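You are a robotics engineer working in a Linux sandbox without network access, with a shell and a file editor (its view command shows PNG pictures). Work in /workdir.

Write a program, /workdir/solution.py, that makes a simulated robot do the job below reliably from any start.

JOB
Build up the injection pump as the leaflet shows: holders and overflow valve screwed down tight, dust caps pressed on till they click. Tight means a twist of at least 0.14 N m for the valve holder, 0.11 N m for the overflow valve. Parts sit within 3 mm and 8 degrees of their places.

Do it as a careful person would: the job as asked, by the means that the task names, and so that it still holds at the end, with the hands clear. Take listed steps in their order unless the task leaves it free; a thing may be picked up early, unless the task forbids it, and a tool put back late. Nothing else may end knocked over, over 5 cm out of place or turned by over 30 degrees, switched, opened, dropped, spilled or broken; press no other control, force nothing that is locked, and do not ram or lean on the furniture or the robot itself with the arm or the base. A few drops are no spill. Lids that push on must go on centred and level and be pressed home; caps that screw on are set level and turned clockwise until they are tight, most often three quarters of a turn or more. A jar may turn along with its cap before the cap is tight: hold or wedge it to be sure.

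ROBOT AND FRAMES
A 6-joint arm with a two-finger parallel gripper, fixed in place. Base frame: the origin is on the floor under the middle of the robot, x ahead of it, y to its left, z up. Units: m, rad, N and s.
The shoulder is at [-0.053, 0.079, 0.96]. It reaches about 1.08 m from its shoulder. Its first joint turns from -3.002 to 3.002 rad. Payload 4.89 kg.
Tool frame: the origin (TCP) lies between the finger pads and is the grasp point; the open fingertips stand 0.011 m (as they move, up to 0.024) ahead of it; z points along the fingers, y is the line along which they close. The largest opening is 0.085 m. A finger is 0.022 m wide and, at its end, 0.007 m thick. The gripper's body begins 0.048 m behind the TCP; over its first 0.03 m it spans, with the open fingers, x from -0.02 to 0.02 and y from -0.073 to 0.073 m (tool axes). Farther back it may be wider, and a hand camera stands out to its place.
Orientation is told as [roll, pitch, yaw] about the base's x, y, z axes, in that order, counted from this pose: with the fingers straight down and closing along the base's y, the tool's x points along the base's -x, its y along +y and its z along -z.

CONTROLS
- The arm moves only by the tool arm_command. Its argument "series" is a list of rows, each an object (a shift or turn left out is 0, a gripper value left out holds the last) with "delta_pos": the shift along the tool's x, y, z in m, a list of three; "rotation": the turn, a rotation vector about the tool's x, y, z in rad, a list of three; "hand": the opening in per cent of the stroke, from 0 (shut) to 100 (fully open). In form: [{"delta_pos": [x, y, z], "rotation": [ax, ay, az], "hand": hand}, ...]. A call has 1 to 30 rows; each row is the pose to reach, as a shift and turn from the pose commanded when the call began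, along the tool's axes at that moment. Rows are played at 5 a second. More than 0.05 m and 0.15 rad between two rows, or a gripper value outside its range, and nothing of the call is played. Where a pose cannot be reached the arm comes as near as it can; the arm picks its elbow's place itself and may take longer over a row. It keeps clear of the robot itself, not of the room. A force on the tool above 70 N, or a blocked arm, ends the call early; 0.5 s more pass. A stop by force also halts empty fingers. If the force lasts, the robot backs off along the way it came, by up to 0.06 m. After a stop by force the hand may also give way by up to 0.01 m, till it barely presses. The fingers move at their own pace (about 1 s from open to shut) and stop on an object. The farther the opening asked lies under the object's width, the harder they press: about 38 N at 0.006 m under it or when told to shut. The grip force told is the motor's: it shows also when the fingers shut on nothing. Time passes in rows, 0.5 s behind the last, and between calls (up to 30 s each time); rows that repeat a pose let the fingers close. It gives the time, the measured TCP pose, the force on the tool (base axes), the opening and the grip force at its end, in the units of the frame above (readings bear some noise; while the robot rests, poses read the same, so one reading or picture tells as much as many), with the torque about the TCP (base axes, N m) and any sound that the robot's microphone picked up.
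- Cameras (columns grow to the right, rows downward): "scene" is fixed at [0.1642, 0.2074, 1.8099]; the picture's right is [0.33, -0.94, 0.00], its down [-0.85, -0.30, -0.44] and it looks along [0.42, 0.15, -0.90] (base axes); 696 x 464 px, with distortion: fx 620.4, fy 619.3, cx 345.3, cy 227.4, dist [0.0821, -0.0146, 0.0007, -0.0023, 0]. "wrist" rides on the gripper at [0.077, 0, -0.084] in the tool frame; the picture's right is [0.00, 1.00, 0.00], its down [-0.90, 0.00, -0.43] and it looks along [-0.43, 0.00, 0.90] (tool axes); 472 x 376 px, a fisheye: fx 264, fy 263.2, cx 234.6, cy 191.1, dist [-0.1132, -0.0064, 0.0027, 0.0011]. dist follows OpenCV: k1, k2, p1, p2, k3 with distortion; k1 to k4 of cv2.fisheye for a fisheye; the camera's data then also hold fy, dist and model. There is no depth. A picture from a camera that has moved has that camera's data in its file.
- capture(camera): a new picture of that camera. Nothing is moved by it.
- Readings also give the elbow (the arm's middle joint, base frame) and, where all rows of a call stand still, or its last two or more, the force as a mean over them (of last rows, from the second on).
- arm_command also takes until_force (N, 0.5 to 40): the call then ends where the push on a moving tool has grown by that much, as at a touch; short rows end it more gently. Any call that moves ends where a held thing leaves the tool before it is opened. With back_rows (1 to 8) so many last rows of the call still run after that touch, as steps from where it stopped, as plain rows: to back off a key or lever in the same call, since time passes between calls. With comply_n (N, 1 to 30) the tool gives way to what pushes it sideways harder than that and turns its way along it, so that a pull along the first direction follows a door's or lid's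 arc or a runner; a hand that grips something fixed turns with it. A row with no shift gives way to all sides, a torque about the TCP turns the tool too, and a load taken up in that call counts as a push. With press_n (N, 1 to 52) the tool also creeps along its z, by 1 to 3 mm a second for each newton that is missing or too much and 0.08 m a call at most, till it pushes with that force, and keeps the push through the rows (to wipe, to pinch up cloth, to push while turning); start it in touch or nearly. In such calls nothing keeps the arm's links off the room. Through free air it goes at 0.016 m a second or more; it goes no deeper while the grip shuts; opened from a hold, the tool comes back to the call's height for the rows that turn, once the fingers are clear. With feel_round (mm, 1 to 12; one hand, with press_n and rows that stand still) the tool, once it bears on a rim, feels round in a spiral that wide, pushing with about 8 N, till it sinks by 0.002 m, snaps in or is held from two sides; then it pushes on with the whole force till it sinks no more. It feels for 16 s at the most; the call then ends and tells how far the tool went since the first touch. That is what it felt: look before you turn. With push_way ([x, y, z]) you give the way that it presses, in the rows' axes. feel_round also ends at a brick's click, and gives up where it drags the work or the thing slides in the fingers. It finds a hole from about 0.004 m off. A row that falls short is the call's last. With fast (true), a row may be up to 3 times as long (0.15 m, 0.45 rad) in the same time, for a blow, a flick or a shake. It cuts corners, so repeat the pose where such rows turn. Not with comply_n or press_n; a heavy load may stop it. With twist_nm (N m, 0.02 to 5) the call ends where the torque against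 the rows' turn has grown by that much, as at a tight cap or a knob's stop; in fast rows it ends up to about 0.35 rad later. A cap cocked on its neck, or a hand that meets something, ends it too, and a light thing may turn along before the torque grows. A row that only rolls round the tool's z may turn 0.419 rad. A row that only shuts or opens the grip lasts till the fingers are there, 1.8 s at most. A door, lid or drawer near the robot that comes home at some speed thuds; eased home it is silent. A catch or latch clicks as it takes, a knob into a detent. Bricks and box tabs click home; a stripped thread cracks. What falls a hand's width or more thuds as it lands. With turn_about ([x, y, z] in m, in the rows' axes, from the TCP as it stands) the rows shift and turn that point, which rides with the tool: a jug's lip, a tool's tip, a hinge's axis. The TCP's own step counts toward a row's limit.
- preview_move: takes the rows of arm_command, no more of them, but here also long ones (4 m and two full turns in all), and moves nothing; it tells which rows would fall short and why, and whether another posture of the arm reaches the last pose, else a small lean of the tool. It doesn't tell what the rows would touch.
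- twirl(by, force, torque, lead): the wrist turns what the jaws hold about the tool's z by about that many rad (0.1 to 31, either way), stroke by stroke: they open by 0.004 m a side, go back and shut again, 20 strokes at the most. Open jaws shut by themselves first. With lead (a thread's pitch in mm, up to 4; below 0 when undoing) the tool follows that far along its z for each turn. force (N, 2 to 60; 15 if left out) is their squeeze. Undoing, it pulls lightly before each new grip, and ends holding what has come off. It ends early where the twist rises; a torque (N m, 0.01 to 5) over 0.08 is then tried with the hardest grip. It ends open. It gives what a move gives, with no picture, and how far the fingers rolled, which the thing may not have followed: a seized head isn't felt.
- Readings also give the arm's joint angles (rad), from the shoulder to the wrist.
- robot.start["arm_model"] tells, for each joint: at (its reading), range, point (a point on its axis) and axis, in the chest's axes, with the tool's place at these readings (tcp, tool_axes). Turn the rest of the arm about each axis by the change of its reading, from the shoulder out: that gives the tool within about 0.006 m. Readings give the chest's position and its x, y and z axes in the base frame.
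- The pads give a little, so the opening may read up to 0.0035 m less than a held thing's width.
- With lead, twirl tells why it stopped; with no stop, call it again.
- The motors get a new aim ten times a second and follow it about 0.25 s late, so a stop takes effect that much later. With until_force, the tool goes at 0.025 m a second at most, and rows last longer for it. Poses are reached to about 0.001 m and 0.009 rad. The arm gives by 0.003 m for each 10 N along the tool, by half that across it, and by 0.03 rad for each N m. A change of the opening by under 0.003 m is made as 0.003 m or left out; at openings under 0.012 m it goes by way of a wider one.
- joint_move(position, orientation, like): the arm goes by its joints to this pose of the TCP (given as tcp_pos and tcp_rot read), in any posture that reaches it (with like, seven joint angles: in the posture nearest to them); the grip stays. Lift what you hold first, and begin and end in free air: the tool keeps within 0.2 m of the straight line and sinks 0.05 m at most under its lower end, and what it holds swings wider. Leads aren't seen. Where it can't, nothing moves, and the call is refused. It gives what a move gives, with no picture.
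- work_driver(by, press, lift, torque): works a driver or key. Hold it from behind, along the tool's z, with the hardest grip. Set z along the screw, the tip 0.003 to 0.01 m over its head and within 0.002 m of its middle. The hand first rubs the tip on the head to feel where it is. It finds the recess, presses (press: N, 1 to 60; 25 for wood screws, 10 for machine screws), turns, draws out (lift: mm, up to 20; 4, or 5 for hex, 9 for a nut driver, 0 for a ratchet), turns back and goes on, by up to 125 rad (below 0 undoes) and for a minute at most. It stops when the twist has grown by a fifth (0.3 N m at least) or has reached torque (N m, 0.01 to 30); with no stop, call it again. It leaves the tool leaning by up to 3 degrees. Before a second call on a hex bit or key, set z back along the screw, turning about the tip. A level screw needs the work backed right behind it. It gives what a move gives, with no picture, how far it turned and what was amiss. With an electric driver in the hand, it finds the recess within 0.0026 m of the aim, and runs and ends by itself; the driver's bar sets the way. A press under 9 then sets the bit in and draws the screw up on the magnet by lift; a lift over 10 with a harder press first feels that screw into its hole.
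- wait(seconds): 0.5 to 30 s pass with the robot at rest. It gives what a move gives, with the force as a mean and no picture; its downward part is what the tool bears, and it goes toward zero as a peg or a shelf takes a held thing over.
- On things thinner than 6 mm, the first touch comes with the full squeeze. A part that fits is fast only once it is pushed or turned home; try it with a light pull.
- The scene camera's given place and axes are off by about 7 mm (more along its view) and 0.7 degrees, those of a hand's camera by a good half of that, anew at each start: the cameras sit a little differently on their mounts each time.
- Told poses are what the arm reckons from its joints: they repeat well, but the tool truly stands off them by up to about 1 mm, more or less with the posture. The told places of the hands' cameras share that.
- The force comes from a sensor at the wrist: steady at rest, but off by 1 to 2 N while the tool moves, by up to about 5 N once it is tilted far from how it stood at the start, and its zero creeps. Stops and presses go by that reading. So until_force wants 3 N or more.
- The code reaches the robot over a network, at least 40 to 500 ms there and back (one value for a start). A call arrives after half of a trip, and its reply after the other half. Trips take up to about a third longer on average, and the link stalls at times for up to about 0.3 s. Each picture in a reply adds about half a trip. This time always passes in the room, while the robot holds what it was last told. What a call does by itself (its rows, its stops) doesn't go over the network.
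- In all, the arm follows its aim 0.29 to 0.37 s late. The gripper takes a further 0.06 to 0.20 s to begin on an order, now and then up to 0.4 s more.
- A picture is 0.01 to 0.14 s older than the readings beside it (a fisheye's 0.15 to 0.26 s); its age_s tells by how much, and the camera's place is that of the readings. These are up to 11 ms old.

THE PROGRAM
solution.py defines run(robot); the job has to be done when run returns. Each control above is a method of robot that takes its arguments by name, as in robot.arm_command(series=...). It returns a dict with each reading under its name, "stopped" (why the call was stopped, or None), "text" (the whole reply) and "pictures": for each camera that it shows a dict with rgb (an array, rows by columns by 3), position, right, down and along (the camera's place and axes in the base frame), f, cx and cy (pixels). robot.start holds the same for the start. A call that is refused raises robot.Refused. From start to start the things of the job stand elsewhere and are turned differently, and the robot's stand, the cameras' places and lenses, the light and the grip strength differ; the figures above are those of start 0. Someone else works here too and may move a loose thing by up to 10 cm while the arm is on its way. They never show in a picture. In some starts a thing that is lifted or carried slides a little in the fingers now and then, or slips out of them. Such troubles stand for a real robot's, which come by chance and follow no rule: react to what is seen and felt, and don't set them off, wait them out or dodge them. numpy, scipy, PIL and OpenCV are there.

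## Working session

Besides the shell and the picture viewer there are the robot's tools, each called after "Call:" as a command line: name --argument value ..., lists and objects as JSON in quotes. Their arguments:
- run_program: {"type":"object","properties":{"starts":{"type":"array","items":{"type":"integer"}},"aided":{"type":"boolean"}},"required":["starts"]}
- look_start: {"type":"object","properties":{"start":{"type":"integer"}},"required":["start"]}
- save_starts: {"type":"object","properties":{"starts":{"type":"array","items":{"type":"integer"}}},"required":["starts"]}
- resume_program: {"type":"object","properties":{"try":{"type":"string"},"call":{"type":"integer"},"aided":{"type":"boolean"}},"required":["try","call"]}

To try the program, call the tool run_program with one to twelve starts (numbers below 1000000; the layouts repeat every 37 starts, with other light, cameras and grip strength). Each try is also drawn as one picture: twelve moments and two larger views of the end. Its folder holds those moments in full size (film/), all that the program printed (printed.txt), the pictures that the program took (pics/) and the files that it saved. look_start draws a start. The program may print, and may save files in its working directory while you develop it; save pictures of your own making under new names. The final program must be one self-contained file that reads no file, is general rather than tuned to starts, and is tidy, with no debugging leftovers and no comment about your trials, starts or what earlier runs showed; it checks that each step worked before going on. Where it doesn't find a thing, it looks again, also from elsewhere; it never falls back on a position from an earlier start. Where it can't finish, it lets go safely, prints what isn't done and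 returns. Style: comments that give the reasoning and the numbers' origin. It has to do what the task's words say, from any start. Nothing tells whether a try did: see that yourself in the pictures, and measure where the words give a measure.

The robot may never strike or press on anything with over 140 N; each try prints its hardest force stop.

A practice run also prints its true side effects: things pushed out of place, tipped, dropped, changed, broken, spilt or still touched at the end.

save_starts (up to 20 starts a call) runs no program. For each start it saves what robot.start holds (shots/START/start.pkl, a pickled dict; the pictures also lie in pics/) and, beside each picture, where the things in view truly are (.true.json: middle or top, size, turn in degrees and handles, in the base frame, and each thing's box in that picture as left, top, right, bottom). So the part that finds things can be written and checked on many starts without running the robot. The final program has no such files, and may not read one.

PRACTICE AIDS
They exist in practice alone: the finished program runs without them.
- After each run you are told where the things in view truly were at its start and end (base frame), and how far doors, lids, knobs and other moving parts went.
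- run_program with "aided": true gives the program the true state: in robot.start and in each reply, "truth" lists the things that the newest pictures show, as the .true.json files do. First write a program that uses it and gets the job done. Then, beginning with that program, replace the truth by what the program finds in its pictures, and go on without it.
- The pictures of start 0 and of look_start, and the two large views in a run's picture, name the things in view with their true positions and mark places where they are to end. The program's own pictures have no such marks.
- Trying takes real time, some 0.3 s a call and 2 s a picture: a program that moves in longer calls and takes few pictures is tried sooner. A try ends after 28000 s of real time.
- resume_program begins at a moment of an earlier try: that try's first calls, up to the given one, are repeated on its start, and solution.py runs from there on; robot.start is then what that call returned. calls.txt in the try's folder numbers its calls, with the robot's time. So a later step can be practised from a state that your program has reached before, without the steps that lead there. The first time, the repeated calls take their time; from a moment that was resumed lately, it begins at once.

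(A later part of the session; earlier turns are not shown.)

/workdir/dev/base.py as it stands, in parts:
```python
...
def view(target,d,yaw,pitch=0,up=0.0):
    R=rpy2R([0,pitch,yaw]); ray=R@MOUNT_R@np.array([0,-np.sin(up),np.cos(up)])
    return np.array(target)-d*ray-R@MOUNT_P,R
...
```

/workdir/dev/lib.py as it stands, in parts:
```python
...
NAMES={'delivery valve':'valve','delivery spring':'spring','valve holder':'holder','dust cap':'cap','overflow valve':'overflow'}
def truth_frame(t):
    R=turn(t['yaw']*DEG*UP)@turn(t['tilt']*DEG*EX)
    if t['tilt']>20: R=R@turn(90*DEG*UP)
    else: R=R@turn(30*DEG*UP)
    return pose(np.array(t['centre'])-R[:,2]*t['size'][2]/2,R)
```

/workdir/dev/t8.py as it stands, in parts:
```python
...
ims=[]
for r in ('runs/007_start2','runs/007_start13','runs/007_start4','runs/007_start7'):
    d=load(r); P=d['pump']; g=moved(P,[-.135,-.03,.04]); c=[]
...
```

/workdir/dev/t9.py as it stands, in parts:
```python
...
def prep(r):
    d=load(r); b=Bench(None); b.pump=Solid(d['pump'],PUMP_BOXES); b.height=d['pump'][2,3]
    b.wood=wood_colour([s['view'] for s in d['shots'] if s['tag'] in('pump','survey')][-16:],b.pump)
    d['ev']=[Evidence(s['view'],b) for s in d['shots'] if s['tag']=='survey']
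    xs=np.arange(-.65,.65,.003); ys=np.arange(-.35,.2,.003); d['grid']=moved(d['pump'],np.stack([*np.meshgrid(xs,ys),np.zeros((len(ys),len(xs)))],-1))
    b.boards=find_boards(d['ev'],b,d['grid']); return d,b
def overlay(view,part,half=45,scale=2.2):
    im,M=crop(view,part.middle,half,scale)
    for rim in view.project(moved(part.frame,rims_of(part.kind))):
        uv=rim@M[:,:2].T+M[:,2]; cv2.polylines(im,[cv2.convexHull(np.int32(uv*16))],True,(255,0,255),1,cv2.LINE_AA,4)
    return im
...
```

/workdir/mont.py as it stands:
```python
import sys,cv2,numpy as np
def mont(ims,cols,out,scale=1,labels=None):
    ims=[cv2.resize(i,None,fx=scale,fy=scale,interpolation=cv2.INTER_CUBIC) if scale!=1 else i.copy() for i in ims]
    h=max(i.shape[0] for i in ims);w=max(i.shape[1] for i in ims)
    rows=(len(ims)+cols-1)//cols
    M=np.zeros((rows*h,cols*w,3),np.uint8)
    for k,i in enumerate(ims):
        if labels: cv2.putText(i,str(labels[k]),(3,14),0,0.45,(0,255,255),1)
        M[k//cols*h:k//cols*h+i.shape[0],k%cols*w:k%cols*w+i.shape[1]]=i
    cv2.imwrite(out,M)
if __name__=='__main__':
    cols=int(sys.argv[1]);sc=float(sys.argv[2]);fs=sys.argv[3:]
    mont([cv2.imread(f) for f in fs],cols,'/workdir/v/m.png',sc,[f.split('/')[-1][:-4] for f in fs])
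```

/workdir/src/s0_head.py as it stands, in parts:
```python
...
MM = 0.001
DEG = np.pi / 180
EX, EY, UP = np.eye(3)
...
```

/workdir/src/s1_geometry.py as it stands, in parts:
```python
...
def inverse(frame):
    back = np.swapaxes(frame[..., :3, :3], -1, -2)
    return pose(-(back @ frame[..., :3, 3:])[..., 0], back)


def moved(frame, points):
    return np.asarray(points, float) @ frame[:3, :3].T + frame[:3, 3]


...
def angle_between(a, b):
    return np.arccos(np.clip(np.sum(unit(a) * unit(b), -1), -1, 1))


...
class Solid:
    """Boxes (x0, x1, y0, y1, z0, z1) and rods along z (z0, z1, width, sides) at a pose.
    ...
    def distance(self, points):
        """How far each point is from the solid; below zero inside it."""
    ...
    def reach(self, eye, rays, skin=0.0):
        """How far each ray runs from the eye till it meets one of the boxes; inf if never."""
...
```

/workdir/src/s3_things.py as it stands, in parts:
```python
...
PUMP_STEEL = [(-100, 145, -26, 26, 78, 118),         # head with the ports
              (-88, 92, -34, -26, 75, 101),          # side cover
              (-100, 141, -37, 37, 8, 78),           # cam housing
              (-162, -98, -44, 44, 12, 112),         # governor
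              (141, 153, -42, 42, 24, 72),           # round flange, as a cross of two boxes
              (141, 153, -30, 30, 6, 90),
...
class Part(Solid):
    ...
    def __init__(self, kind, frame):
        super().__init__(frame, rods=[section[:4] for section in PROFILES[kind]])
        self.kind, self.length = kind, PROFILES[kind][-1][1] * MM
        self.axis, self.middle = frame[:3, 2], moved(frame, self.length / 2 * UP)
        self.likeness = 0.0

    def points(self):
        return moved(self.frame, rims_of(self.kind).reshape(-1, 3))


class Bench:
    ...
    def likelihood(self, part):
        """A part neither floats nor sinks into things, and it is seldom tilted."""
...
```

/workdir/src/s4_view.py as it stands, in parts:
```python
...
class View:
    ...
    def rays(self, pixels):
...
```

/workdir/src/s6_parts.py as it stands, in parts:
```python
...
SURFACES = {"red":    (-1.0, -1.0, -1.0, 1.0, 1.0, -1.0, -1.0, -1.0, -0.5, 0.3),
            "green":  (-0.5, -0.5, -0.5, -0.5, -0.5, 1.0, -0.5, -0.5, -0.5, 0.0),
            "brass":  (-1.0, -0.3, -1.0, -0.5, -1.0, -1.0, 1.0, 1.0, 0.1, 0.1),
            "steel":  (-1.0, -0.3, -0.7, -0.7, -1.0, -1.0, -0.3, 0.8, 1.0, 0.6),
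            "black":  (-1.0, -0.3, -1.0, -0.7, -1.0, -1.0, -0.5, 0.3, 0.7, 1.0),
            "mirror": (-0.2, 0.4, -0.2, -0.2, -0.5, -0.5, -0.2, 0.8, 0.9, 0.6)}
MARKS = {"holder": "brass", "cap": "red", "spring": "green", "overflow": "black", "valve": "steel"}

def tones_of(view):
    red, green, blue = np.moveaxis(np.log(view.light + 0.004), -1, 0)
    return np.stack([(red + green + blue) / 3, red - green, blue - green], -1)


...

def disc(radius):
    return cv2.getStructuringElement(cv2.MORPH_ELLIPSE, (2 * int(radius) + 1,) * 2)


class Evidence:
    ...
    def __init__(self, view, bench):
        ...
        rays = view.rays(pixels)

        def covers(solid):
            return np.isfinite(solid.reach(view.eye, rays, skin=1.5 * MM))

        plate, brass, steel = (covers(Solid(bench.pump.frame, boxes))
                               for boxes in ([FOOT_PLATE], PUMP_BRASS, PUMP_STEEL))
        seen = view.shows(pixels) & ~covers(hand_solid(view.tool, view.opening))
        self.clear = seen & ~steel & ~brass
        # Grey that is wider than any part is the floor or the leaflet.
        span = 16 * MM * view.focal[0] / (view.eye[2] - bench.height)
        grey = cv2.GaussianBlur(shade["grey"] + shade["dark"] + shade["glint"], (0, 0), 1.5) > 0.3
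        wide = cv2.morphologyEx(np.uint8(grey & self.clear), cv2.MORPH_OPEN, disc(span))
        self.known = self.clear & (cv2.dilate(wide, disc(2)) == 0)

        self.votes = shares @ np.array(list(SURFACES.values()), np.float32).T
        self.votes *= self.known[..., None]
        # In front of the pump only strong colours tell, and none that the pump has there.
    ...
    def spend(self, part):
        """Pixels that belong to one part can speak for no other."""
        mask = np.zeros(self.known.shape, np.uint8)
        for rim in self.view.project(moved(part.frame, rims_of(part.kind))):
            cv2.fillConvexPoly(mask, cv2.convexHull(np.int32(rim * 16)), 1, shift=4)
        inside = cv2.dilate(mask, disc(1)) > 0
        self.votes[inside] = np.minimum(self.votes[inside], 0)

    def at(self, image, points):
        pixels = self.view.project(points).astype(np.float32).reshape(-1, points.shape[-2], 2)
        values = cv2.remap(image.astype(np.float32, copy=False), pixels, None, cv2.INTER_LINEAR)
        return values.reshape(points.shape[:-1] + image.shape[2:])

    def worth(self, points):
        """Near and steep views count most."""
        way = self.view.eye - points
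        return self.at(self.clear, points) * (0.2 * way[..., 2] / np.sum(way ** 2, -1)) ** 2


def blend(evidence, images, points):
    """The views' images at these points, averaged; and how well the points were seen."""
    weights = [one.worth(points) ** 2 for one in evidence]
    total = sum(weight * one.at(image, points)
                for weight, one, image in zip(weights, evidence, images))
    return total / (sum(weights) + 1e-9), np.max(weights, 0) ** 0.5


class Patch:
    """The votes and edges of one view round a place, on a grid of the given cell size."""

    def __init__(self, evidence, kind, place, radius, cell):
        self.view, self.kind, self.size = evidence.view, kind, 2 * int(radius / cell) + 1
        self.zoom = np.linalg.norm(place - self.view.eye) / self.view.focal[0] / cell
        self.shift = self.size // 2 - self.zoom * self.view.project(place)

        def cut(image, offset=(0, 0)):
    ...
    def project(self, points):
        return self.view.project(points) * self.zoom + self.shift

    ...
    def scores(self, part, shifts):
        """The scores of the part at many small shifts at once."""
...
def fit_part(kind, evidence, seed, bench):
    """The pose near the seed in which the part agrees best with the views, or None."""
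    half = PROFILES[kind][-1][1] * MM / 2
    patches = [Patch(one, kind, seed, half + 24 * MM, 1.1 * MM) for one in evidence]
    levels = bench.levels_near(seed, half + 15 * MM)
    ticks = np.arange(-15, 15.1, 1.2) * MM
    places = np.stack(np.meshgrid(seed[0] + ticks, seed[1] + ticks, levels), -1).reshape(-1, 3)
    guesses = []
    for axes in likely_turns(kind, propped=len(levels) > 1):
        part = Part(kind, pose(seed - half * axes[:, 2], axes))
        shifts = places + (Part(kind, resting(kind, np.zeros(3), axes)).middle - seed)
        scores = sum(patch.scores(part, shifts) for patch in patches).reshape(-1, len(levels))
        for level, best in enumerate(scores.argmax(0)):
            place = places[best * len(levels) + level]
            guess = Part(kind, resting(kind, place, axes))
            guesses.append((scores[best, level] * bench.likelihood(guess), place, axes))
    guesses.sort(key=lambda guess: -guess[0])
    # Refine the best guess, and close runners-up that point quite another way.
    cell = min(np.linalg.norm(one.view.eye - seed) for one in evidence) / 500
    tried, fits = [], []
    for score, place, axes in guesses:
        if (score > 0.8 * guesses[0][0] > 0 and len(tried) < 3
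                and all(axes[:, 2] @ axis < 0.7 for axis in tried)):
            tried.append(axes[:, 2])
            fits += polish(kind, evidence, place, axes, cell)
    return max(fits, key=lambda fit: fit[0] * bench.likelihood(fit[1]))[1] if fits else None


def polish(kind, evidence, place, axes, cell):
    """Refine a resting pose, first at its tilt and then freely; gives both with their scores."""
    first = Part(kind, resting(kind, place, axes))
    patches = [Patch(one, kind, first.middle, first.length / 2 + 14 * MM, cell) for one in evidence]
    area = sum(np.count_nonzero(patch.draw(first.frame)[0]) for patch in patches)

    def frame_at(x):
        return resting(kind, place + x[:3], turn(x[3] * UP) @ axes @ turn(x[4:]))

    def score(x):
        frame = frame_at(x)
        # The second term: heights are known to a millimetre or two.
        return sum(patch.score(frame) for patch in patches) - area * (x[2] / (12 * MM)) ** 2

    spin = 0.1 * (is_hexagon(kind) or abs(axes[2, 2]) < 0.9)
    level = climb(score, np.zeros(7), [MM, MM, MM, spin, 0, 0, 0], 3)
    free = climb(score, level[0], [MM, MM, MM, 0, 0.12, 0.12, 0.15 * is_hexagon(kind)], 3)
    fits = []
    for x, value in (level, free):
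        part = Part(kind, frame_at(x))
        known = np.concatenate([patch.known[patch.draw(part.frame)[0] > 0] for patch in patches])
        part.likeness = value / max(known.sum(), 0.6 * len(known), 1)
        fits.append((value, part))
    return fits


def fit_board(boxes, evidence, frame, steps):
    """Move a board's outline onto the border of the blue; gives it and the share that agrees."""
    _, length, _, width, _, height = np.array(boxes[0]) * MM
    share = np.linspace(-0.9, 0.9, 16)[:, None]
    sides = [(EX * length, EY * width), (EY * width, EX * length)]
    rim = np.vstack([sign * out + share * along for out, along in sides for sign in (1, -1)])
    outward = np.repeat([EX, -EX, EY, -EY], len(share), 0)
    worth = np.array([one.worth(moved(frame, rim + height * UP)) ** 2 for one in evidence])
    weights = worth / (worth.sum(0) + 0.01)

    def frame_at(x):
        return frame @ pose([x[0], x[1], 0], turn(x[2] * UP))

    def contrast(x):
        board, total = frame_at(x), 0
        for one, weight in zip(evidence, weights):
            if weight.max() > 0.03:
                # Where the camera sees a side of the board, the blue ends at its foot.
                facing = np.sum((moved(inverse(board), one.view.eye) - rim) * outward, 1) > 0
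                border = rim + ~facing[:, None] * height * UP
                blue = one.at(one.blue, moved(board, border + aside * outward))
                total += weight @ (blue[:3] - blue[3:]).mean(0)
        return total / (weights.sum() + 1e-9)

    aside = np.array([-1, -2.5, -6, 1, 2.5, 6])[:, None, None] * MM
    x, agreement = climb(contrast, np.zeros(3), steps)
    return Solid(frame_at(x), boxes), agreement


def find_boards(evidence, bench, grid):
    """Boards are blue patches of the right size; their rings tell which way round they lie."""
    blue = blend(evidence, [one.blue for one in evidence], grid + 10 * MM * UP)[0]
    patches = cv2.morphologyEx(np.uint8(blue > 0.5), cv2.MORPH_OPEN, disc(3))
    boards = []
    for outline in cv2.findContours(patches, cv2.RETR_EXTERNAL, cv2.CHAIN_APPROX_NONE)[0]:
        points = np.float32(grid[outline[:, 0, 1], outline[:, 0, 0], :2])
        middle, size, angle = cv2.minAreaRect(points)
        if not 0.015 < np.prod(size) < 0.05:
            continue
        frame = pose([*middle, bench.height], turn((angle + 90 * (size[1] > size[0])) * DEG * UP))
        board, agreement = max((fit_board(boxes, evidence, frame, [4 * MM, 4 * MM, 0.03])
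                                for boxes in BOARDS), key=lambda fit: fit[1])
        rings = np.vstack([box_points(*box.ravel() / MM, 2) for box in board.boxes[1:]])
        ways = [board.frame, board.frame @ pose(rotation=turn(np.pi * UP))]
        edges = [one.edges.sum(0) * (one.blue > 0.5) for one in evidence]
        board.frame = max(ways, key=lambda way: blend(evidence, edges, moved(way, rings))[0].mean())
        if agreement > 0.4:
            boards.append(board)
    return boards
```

View /workdir/v/m.png

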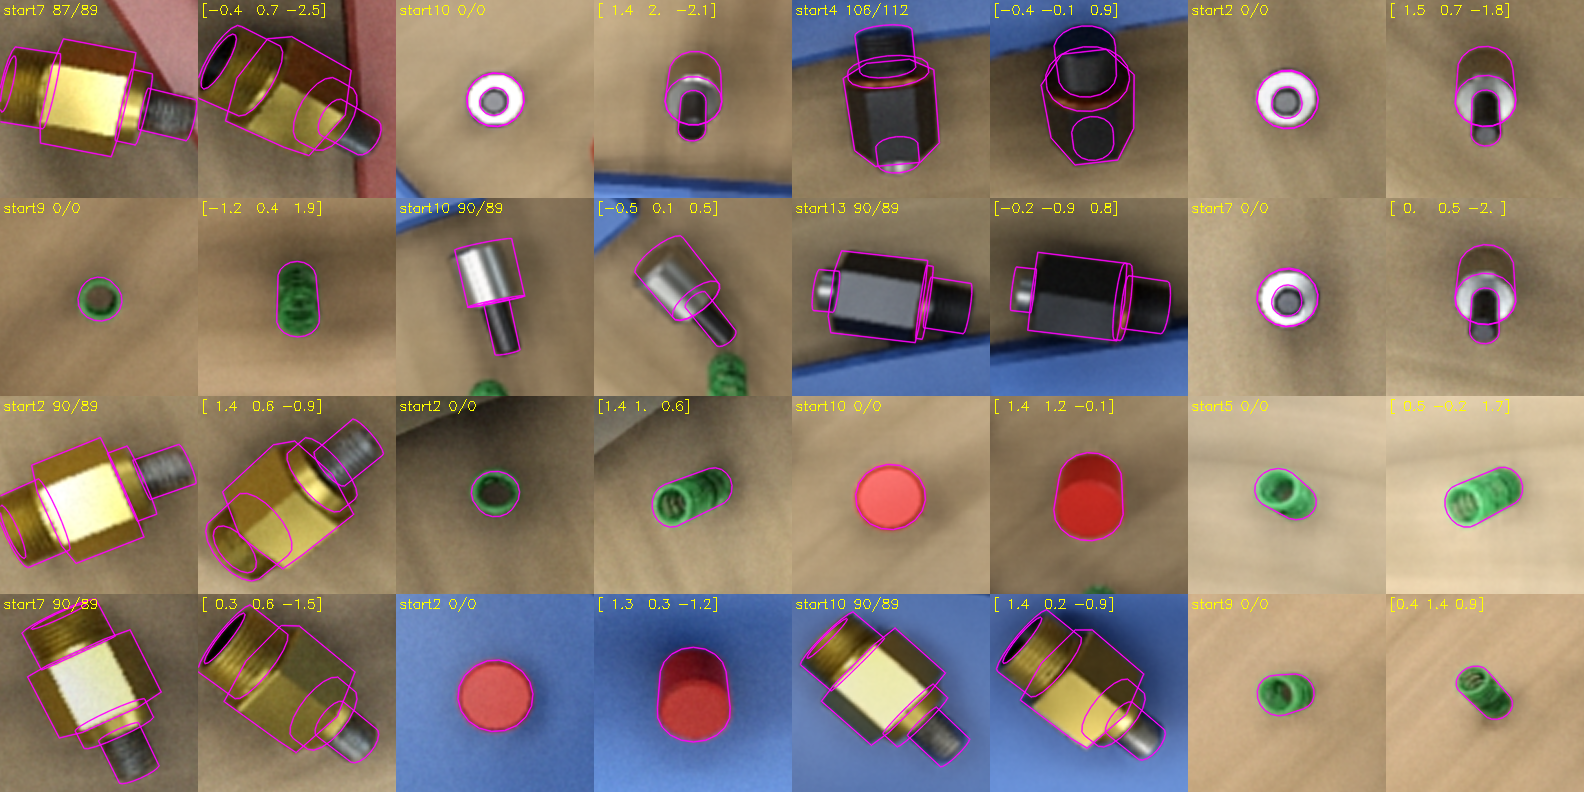

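```bash
cd /workdir && python3 - <<'E'
s=open('src/s6_parts.py').read()
a=s.index('def blend('); b=s.index('class Patch:')
s=s[:a]+'''class Blend:
    """Averages images of several views at a set of points."""

    def __init__(self, evidence, points):
        self.pixels = [one.pixels(points) for one in evidence]
        self.worth = np.array([one.worth(points) for one in evidence])
        self.weights = self.worth ** 2 / (np.sum(self.worth ** 2, 0) + 1e-9)

    def of(self, images):
        return sum(weight * read(image, pixels).reshape(weight.shape)
                   for weight, image, pixels in zip(self.weights, images, self.pixels))


'''+s[b:]
a=s.index('    def at(self, image, points):'); b=s.index('    def worth(')
s=s[:a]+'''    def pixels(self, points):
        return np.float32(self.view.project(points)).reshape(-1, points.shape[-2], 2)

    def at(self, image, points):
        return read(image, self.pixels(points)).reshape(points.shape[:-1])

'''+s[b:]
s=s.replace('''def disc(radius):''','''def read(image, pixels):
    return cv2.remap(np.ascontiguousarray(image, np.float32), pixels, None, cv2.INTER_LINEAR)


def disc(radius):''')
s=s.replace('''    blue = blend(evidence, [one.blue for one in evidence], grid + 10 * MM * UP)[0]
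''','''    blue = Blend(evidence, grid + 10 * MM * UP).of([one.blue for one in evidence])
''')
s=s.replace("blend(evidence, edges, moved(way, rings))[0].mean())","Blend(evidence, moved(way, rings)).of(edges).mean())")
s=s.replace('''MARKS = {"holder": "brass", "cap": "red", "spring": "green", "overflow": "black", "valve": "steel"}''',
'''# The surface by which parts are first noticed; the plain ones come last.
MARKS = {"brass": ["holder"], "red": ["cap"], "green": ["spring"], "steel": ["overflow", "valve"]}
CELL = 3 * MM            # of the grids on which the views are put together''')
s=s.replace('''        part.likeness = value / max(known.sum(), 0.6 * len(known), 1)
        fits.append((value, part))''','''        part.score = value * cell ** 2
        part.likeness = value / max(known.sum(), 0.6 * len(known), 1)
        fits.append(part)''')
s=s.replace('''    return max(fits, key=lambda fit: fit[0] * bench.likelihood(fit[1]))[1] if fits else None
''','''    return max(fits, key=lambda fit: fit.score * bench.likelihood(fit), default=None)
''')
s=s.replace("gives both with their scores.","gives both.")
s=s.replace('''def fit_board(''','''def find_parts(evidence, bench, grid):
    """All parts over a grid of points at about their height."""
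    blend = Blend(evidence, grid)

    def blurred(image, radius):
        return cv2.GaussianBlur(np.float32(image), (0, 0), radius / CELL)

    # Parts have bench, board or pump round them, which things on the floor beyond have not.
    ground = blend.of([one.wood + one.blue + one.pump for one in evidence])
    seen = blend.worth.max(0) > 0.1
    searched = seen & (blurred(ground * seen, 20 * MM) > 0.4 * blurred(seen, 20 * MM))
    parts = []
    for mark, kinds in MARKS.items():
        left = searched.copy()
        for _ in range(40):
            votes = [np.maximum(one.votes[..., list(SURFACES).index(mark)], 0) for one in evidence]
            strength = blurred(blend.of(votes), 4 * MM) * left
            if strength.max() < 0.2:
                break
            spot = np.unravel_index(strength.argmax(), strength.shape)
            worth = blend.worth[:, spot[0], spot[1]]
            best = [evidence[i] for i in np.argsort(-worth)[:3] if worth[i] > 0.2 * worth.max()]
            fits = [fit_part(kind, best, grid[spot], bench) for kind in kinds]
            fits = [fit for fit in fits if fit and fit.likeness > 0.35
                    and all(other.distance(fit.middle) > 2 * MM for other in parts)]
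            if fits:
                parts.append(max(fits, key=lambda fit: fit.score))
                parts[-1].views = best
                for one in evidence:
                    one.spend(parts[-1])
            left &= np.linalg.norm(grid - grid[spot], axis=-1) > (6 if fits else 14) * MM
    return parts


def fit_board(''')
s=s.replace("        self.clear = seen & ~steel & ~brass\n","        self.clear, self.pump = seen & ~steel & ~brass, plate | steel\n")
s=s.replace("        return self.at(self.clear, points) * (0.2","        return self.at(self.open, points) * (0.2")
s=s.replace("        self.clear, self.pump = seen","        self.open = seen & (Solid(bench.pump.frame, PUMP_STEEL).reach(view.eye, rays) * -rays[..., 2] > view.eye[2] - bench.height - 0.03)\n        self.clear, self.pump = seen")
open('src/s6_parts.py','w').write(s)
s=open('src/s3_things.py').read()
s=s.replace("        self.likeness = 0.0\n","        self.score = self.likeness = 0.0\n")
open('src/s3_things.py','w').write(s)
E
cat > dev/t10.py <<'E'
exec(open('/workdir/dev/t9.py').read().split("if __name__")[0])
ims=[];L=[]
for r in sorted(glob.glob('runs/00[67]_start*'))[int(sys.argv[1])::2]:
    d,b=prep(r); t0=time.time(); parts=find_parts(d['ev'],b,d['grid']+0.014*UP); dt=time.time()-t0
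    T=[t for s in d['shots'] if s['tag']=='survey' for t in s['truth'] if t['name'] in NAMES]
    T=list({tuple(t['centre']):t for t in T}.values()); used=set(); out=[]; qs={}
    for p in parts:
        e=[np.linalg.norm(p.middle-t['centre']) for t in T]; i=int(np.argmin(e)); t=T[i]
        a=angle_between(p.axis,truth_frame(t)[:3,2])/DEG; a=min(a,180-a)
        qs.setdefault(p.kind,[]).append(round(float(p.likeness),2))
        if e[i]<0.015: used.add(i)
        if e[i]>0.003 or NAMES[t['name']]!=p.kind or a>15:
            if p.kind=='overflow' and e[i]>0.015 and not any(t['name']=='overflow valve' for t in T) and p.likeness>.5: continue
            out.append((p.kind,round(float(p.likeness),2),NAMES[t['name']],round(float(e[i])*1000,1),round(a),len(p.views)))
            ims.append(overlay(p.views[0].view,p,25,4)); L.append('%s %s %.2f'%(r[9:],p.kind,p.likeness))
    miss=[(t['name'],moved(inverse(d['pump']),t['centre']).round(3).tolist()) for i,t in enumerate(T) if i not in used]
    print(r[9:],'%.1fs'%dt,len(parts),{k:(len(v),min(v)) for k,v in qs.items()},out,'MISS' if miss else '',miss)
if ims: mont(ims,8,'v/m%s.png'%sys.argv[1],labels=L)
E
export OMP_NUM_THREADS=1 OPENBLAS_NUM_THREADS=1; rm -f v/m0.png v/m1.png; time (python3 dev/t10.py 0 & python3 dev/t10.py 1; wait); python3 mont.py 1 1 v/m0.png v/m1.png
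```

```text
start5 9.9s 26 {'holder': (4, 0.41), 'cap': (4, 1.1), 'spring': (4, 0.95), 'overflow': (8, 0.39), 'valve': (6, 0.36)} [('overflow', 0.5, 'spring', 269.7, 0, 2), ('valve', 0.36, 'valve', 91.4, 90, 2), ('overflow', 0.44, 'holder', 152.4, 49, 3), ('valve', 0.46, 'holder', 77.5, 42, 2), ('overflow', 0.45, 'spring', 256.9, 0, 2), ('overflow', 0.39, 'valve', 108.3, 90, 3)]  []
start10 12.1s 35 {'holder': (4, 0.47), 'cap': (4, 1.05), 'spring': (4, 0.97), 'overflow': (5, 0.44), 'valve': (18, 0.35)} [('overflow', 0.44, 'holder', 268.2, 58, 2), ('valve', 0.43, 'holder', 79.9, 86, 3), ('overflow', 0.48, 'spring', 244.2, 90, 3), ('valve', 0.35, 'cap', 65.4, 56, 3), ('valve', 0.42, 'cap', 36.9, 90, 3), ('valve', 0.45, 'cap', 96.5, 90, 1), ('valve', 0.4, 'holder', 98.0, 25, 3), ('valve', 0.43, 'holder', 168.7, 23, 1), ('valve', 0.45, 'holder', 98.0, 31, 3), ('valve', 0.37, 'holder', 105.9, 35, 3), ('valve', 0.45, 'holder', 90.8, 80, 3), ('valve', 0.39, 'holder', 165.0, 73, 1), ('valve', 0.37, 'holder', 128.1, 79, 2), ('valve', 0.37, 'spring', 273.0, 90, 1), ('valve', 0.52, 'holder', 192.4, 71, 2), ('valve', 0.42, 'holder', 88.9, 30, 3)]  []
start13 13.8s 35 {'holder': (4, 0.69), 'cap': (4, 1.13), 'spring': (4, 1.09), 'overflow': (9, 0.44), 'valve': (14, 0.35)} [('overflow', 0.77, 'spring', 228.9, 0, 1), ('overflow', 0.73, 'spring', 158.6, 90, 2), ('valve', 0.54, 'spring', 214.9, 90, 1), ('overflow', 0.57, 'spring', 151.3, 90, 1), ('overflow', 0.44, 'spring', 165.5, 0, 2), ('overflow', 0.67, 'spring', 256.2, 90, 3), ('valve', 0.48, 'spring', 53.6, 90, 3), ('valve', 0.48, 'spring', 72.6, 90, 3), ('valve', 0.39, 'cap', 63.3, 56, 3), ('valve', 0.46, 'spring', 148.0, 90, 1), ('overflow', 0.55, 'holder', 188.5, 76, 3), ('valve', 0.41, 'spring', 56.1, 90, 3), ('valve', 0.36, 'cap',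 54.8, 90, 3), ('overflow', 0.74, 'valve', 244.3, 90, 3), ('overflow', 0.73, 'spring', 222.5, 90, 3), ('valve', 0.45, 'spring', 49.7, 90, 3), ('valve', 0.35, 'cap', 51.9, 90, 3), ('valve', 0.36, 'spring', 67.6, 90, 2)]  []
start16 11.2s 40 {'holder': (4, 0.58), 'cap': (4, 1.07), 'spring': (4, 0.96), 'overflow': (15, 0.39), 'valve': (13, 0.35)} [('overflow', 0.74, 'cap', 102.4, 90, 1), ('overflow', 0.71, 'cap', 121.9, 90, 1), ('overflow', 0.73, 'cap', 173.9, 0, 1), ('overflow', 0.74, 'spring', 110.4, 90, 1), ('overflow', 0.7, 'cap', 115.7, 90, 1), ('overflow', 0.72, 'cap', 182.5, 90, 2), ('overflow', 0.39, 'holder', 278.8, 68, 2), ('overflow', 0.6, 'cap', 137.2, 90, 1), ('valve', 0.6, 'spring', 125.6, 90, 1), ('overflow', 0.77, 'holder', 216.4, 66, 3), ('overflow', 0.39, 'holder', 356.4, 2, 1), ('valve', 0.41, 'holder', 263.6, 19, 3), ('valve', 0.35, 'cap', 115.8, 90, 2), ('valve', 0.37, 'cap', 162.0, 90, 1), ('valve', 0.45, 'spring', 96.8, 90, 1), ('overflow', 0.39, 'cap', 110.2, 22, 2), ('overflow', 0.62, 'holder', 211.5, 27, 2), ('valve', 0.37, 'holder', 282.9, 11, 2), ('valve', 0.45, 'spring', 151.1, 90, 1), ('overflow', 0.43, 'holder', 241.3, 66, 3), ('overflow', 0.4, 'overflow', 88.9, 68, 3), ('valve', 0.42, 'spring', 264.1, 90, 1), ('valve', 0.36, 'spring', 141.8, 49, 2)]  []
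start3 15.3s 39 {'holder': (4, 0.67), 'cap': (4, 1.13), 'spring': (4, 0.95), 'overflow': (15, 0.38), 'valve': (12, 0.4)} [('overflow', 0.47, 'valve', 139.2, 90, 1), ('overflow', 0.47, 'holder', 208.6, 1, 3), ('overflow', 0.45, 'valve', 168.1, 90, 3), ('overflow', 0.38, 'spring', 88.0, 44, 3), ('overflow', 0.45, 'valve', 125.4, 0, 1), ('valve', 0.52, 'valve', 77.6, 90, 3), ('valve', 0.58, 'holder', 118.2, 57, 3), ('valve', 0.48, 'valve', 85.7, 90, 3), ('valve', 0.51, 'valve', 93.5, 90, 3), ('valve', 0.48, 'holder', 64.8, 2, 3), ('overflow', 0.5, 'cap', 145.8, 90, 3), ('valve', 0.54, 'holder', 27.4, 27, 3), ('overflow', 0.4, 'spring', 76.0, 90, 3), ('valve', 0.4, 'holder', 157.9, 33, 1), ('valve', 0.49, 'spring', 79.3, 90, 3)]  []
start7 16.3s 41 {'holder': (4, 0.59), 'cap': (4, 0.88), 'spring': (4, 1.03), 'overflow': (10, 0.36), 'valve': (19, 0.35)} [('valve', 0.68, 'valve', 82.9, 90, 2), ('overflow', 0.36, 'valve', 110.1, 90, 2), ('valve', 0.55, 'valve', 72.3, 90, 2), ('valve', 0.45, 'spring', 257.5, 90, 1), ('valve', 0.48, 'spring', 125.3, 90, 3), ('valve', 0.41, 'spring', 288.2, 90, 1), ('valve', 0.35, 'spring', 243.4, 90, 2), ('valve', 0.59, 'spring', 118.9, 90, 2), ('valve', 0.5, 'valve', 162.1, 90, 2), ('valve', 0.46, 'spring', 220.6, 90, 3), ('valve', 0.48, 'spring', 111.6, 90, 3), ('valve', 0.49, 'spring', 101.6, 90, 3), ('valve', 0.38, 'valve', 520.6, 90, 1), ('valve', 0.51, 'spring', 183.3, 90, 1), ('valve', 0.46, 'spring', 187.7, 90, 3), ('valve', 0.43, 'spring', 107.7, 90, 3)]  []
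start9 14.2s 38 {'holder': (4, 0.56), 'cap': (4, 1.03), 'spring': (4, 0.92), 'overflow': (12, 0.42), 'valve': (14, 0.39)} [('overflow', 0.49, 'spring', 139.0, 90, 3), ('overflow', 0.42, 'valve', 238.5, 90, 2), ('valve', 0.49, 'valve', 205.8, 90, 2), ('valve', 0.48, 'holder', 368.9, 37, 2), ('valve', 0.5, 'holder', 85.7, 46, 3), ('valve', 0.44, 'valve', 190.1, 90, 2), ('valve', 0.39, 'cap', 67.4, 90, 2), ('valve', 0.46, 'holder', 76.9, 25, 3), ('valve', 0.49, 'valve', 285.3, 90, 2), ('valve', 0.4, 'spring', 140.7, 90, 3), ('valve', 0.43, 'holder', 131.8, 70, 3), ('valve', 0.39, 'spring', 186.2, 90, 1)]  []
start1 14.7s 32 {'holder': (4, 0.49), 'cap': (4, 1.12), 'spring': (4, 0.95), 'overflow': (10, 0.37), 'valve': (10, 0.46)} [('overflow', 0.4, 'valve', 104.5, 47, 3), ('valve', 0.54, 'valve', 110.6, 90, 3), ('valve', 0.47, 'cap', 69.4, 79, 3), ('valve', 0.55, 'valve', 109.2, 90, 3), ('overflow', 0.37, 'cap', 63.2, 23, 2), ('valve', 0.53, 'valve', 128.2, 90, 3), ('valve', 0.46, 'spring', 131.2, 90, 3), ('valve', 0.61, 'spring', 113.6, 90, 3)]  []
start0 16.7s 42 {'holder': (4, 0.61), 'cap': (4, 0.92), 'spring': (4, 0.95), 'overflow': (17, 0.36), 'valve': (13, 0.36)} [('cap', 0.92, 'cap', 2.4, 89, 3), ('overflow', 0.45, 'cap', 196.8, 74, 3), ('overflow', 0.45, 'cap', 192.0, 90, 2), ('valve', 0.44, 'cap', 272.9, 90, 2), ('overflow', 0.48, 'cap', 164.5, 90, 3), ('valve', 0.43, 'holder', 87.5, 79, 3), ('overflow', 0.49, 'spring', 263.1, 90, 3), ('overflow', 0.36, 'cap', 210.8, 67, 3), ('valve', 0.52, 'holder', 54.4, 78, 3), ('valve', 0.36, 'holder', 109.6, 17, 3), ('valve', 0.39, 'holder', 63.9, 85, 3), ('overflow', 0.46, 'cap', 188.3, 90, 3), ('overflow', 0.38, 'holder', 93.1, 4, 2), ('valve', 0.51, 'holder', 129.1, 68, 3), ('valve', 0.39, 'holder', 64.0, 13, 3), ('valve', 0.44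, 'cap', 94.6, 90, 3), ('valve', 0.4, 'holder', 80.5, 75, 3), ('overflow', 0.47, 'spring', 282.0, 45, 3)]  []
start11 11.6s 34 {'holder': (4, 0.51), 'cap': (4, 0.88), 'spring': (4, 0.92), 'overflow': (9, 0.4), 'valve': (13, 0.37)} [('overflow', 0.44, 'holder', 142.3, 30, 3), ('valve', 0.43, 'spring', 60.6, 90, 3), ('overflow', 0.49, 'valve', 311.5, 90, 3), ('valve', 0.4, 'spring', 87.2, 90, 3), ('valve', 0.46, 'spring', 116.3, 90, 3), ('overflow', 0.49, 'valve', 111.5, 90, 2), ('valve', 0.44, 'valve', 247.1, 90, 2), ('valve', 0.4, 'spring', 94.8, 90, 3), ('valve', 0.43, 'valve', 238.7, 90, 1), ('valve', 0.37, 'spring', 115.7, 90, 3), ('valve', 0.38, 'spring', 110.6, 57, 3), ('overflow', 0.44, 'holder', 178.3, 60, 2), ('overflow', 0.4, 'valve', 314.3, 90, 3), ('valve', 0.38, 'spring', 129.3, 90, 3)]  []
start15 15.0s 46 {'holder': (4, 0.58), 'cap': (4, 1.11), 'spring': (4, 1.04), 'overflow': (7, 0.36), 'valve': (27, 0.35)} [('overflow', 0.68, 'spring', 223.0, 90, 2), ('valve', 0.64, 'valve', 10.8, 90, 1), ('valve', 0.42, 'valve', 138.2, 85, 1), ('valve', 0.46, 'valve', 93.5, 90, 2), ('valve', 0.51, 'holder', 58.7, 18, 2), ('valve', 0.49, 'holder', 45.7, 11, 1), ('valve', 0.4, 'spring', 246.0, 90, 2), ('valve', 0.46, 'valve', 86.7, 90, 2), ('valve', 0.5, 'spring', 47.0, 90, 2), ('valve', 0.44, 'holder', 84.4, 76, 3), ('valve', 0.5, 'spring', 62.2, 90, 2), ('overflow', 0.6, 'spring', 252.7, 90, 3), ('overflow', 0.36, 'holder', 132.2, 76, 2), ('valve', 0.49, 'spring', 51.7, 90, 2), ('valve', 0.49, 'holder', 71.1, 67, 1), ('valve', 0.48, 'spring', 76.2, 90, 2), ('valve', 0.55, 'cap', 122.3, 90, 3), ('valve', 0.38, 'valve', 76.1, 90, 3), ('overflow', 0.55, 'cap', 175.3, 90, 3), ('valve', 0.35, 'valve', 95.9, 90, 3), ('valve', 0.45, 'cap', 253.1, 90, 2), ('valve', 0.38, 'holder',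 67.2, 1, 1), ('overflow', 0.49, 'valve', 195.9, 42, 2), ('valve', 0.5, 'valve', 107.6, 90, 1), ('overflow', 0.47, 'spring', 94.7, 90, 3), ('valve', 0.36, 'spring', 48.3, 90, 2), ('valve', 0.42, 'holder', 74.8, 11, 2), ('valve', 0.44, 'holder', 85.4, 63, 1), ('valve', 0.49, 'cap', 137.4, 90, 3), ('valve', 0.36, 'holder', 101.2, 6, 2), ('valve', 0.4, 'spring', 80.4, 90, 3)] MISS [('delivery valve', [-0.315, 0.071, 0.007])]
start2 14.3s 43 {'holder': (4, 0.69), 'cap': (4, 0.92), 'spring': (4, 1.0), 'overflow': (17, 0.35), 'valve': (14, 0.38)} [('valve', 0.78, 'cap', 239.4, 90, 1), ('valve', 0.59, 'spring', 194.7, 90, 2), ('overflow', 0.4, 'holder', 392.0, 1, 3), ('valve', 0.4, 'holder', 345.3, 16, 3), ('overflow', 0.38, 'spring', 204.7, 33, 2), ('valve', 0.4, 'spring', 195.5, 90, 2), ('overflow', 0.43, 'spring', 91.1, 90, 3), ('valve', 0.45, 'spring', 140.8, 90, 2), ('valve', 0.51, 'spring', 114.5, 90, 3), ('valve', 0.4, 'holder', 386.5, 0, 3), ('overflow', 0.48, 'holder', 332.8, 40, 3), ('overflow', 0.35, 'spring', 69.1, 90, 3), ('valve', 0.49, 'spring', 199.0, 90, 1), ('valve', 0.42, 'spring', 52.3, 90, 3), ('valve', 0.38, 'spring', 212.7, 90, 1)]  []
start4 16.9s 41 {'holder': (4, 0.51), 'cap': (4, 1.1), 'spring': (4, 0.98), 'overflow': (17, 0.4), 'valve': (12, 0.35)} [('overflow', 0.78, 'spring', 120.2, 90, 3), ('overflow', 0.77, 'spring', 350.1, 90, 1), ('overflow', 0.65, 'spring', 135.9, 0, 3), ('overflow', 0.72, 'spring', 148.8, 90, 3), ('overflow', 0.74, 'valve', 342.6, 0, 2), ('overflow', 0.69, 'spring', 355.8, 90, 1), ('overflow', 0.73, 'spring', 113.7, 0, 3), ('valve', 0.42, 'spring', 340.4, 90, 2), ('overflow', 0.77, 'spring', 177.9, 0, 3), ('overflow', 0.66, 'valve', 203.6, 90, 2), ('overflow', 0.74, 'cap', 230.1, 37, 3), ('overflow', 0.73, 'spring', 236.9, 90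, 3), ('valve', 0.47, 'holder', 61.2, 18, 2), ('overflow', 0.5, 'valve', 193.2, 90, 2), ('valve', 0.39, 'valve', 123.4, 49, 2), ('overflow', 0.57, 'holder', 255.9, 39, 3), ('overflow', 0.4, 'valve', 41.6, 22, 3), ('valve', 0.35, 'cap', 73.9, 90, 3), ('overflow', 0.61, 'spring', 143.1, 36, 3), ('valve', 0.42, 'holder', 35.3, 27, 3), ('valve', 0.35, 'cap', 58.9, 59, 3), ('valve', 0.61, 'holder', 106.9, 6, 3), ('valve', 0.39, 'holder', 45.6, 21, 3), ('overflow', 0.77, 'spring', 123.9, 90, 3)]  []
start8 10.2s 36 {'holder': (4, 0.57), 'cap': (4, 0.91), 'spring': (4, 1.05), 'overflow': (7, 0.52), 'valve': (17, 0.38)} [('valve', 0.59, 'spring', 144.9, 90, 1), ('valve', 0.54, 'valve', 74.3, 90, 3), ('valve', 0.45, 'valve', 62.5, 90, 3), ('valve', 0.59, 'holder', 98.8, 39, 3), ('valve', 0.42, 'holder', 96.6, 81, 3), ('valve', 0.47, 'valve', 73.3, 90, 3), ('valve', 0.41, 'valve', 96.3, 90, 3), ('valve', 0.5, 'valve', 85.4, 90, 3), ('valve', 0.39, 'holder', 113.3, 86, 2), ('valve', 0.47, 'holder', 88.2, 29, 2), ('valve', 0.45, 'valve', 115.4, 90, 3), ('valve', 0.57, 'cap', 66.6, 90, 3), ('valve', 0.38, 'cap', 33.5, 90, 2)]  []
real	1m53.626s
user	3m37.079s
sys	0m1.357s
```

View /workdir/v/m.png

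```text
read_image /workdir/v/m.png failed: ret.returncode=1, ret.stderr=b'convert: the picture is 1600x6400 pixels; each side may be at most 4096\n'
```

```bash
cd /workdir && cat > dev/t11.py <<'E'
exec(open('/workdir/dev/t9.py').read().split("if __name__")[0])
ims=[]
for r in ['runs/007_start2','runs/007_start15','runs/007_start4','runs/007_start16'][int(sys.argv[1])::2]:
    d,b=prep(r); ev=d['ev']; B=Blend(ev,d['grid'])
    rgb=np.stack([B.of([e.view.rgb[...,k] for e in ev]) for k in (2,1,0)],-1).astype(np.uint8)
    v=B.of([tones_of(e.view)[...,2]-b.wood[1] for e in ev]); w=cv2.applyColorMap(np.uint8(np.clip((v+0.2)/0.7,0,1)*255),cv2.COLORMAP_JET)
    rgb=cv2.resize(rgb,None,fx=2,fy=2); w=cv2.resize(w,None,fx=2,fy=2)
    for p in find_parts(ev,b,d['grid']+0.014*UP):
        if p.kind in('valve','overflow'):
            q=moved(inverse(d['pump']),p.middle); c=(int((q[0]+.65)/.0015),int((q[1]+.35)/.0015)); cv2.circle(rgb,c,9,(255,0,255)); cv2.putText(rgb,'%s%d'%(p.kind[0],p.likeness*100),(c[0]+8,c[1]),0,.4,(255,255,255))
    ims+=[rgb,w]
mont(ims,2,'v/m%s.png'%sys.argv[1])
E
export OMP_NUM_THREADS=1 OPENBLAS_NUM_THREADS=1; (python3 dev/t11.py 0 & python3 dev/t11.py 1; wait); python3 mont.py 1 1 v/m0.png v/m1.png
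```

```text
(no output)
```

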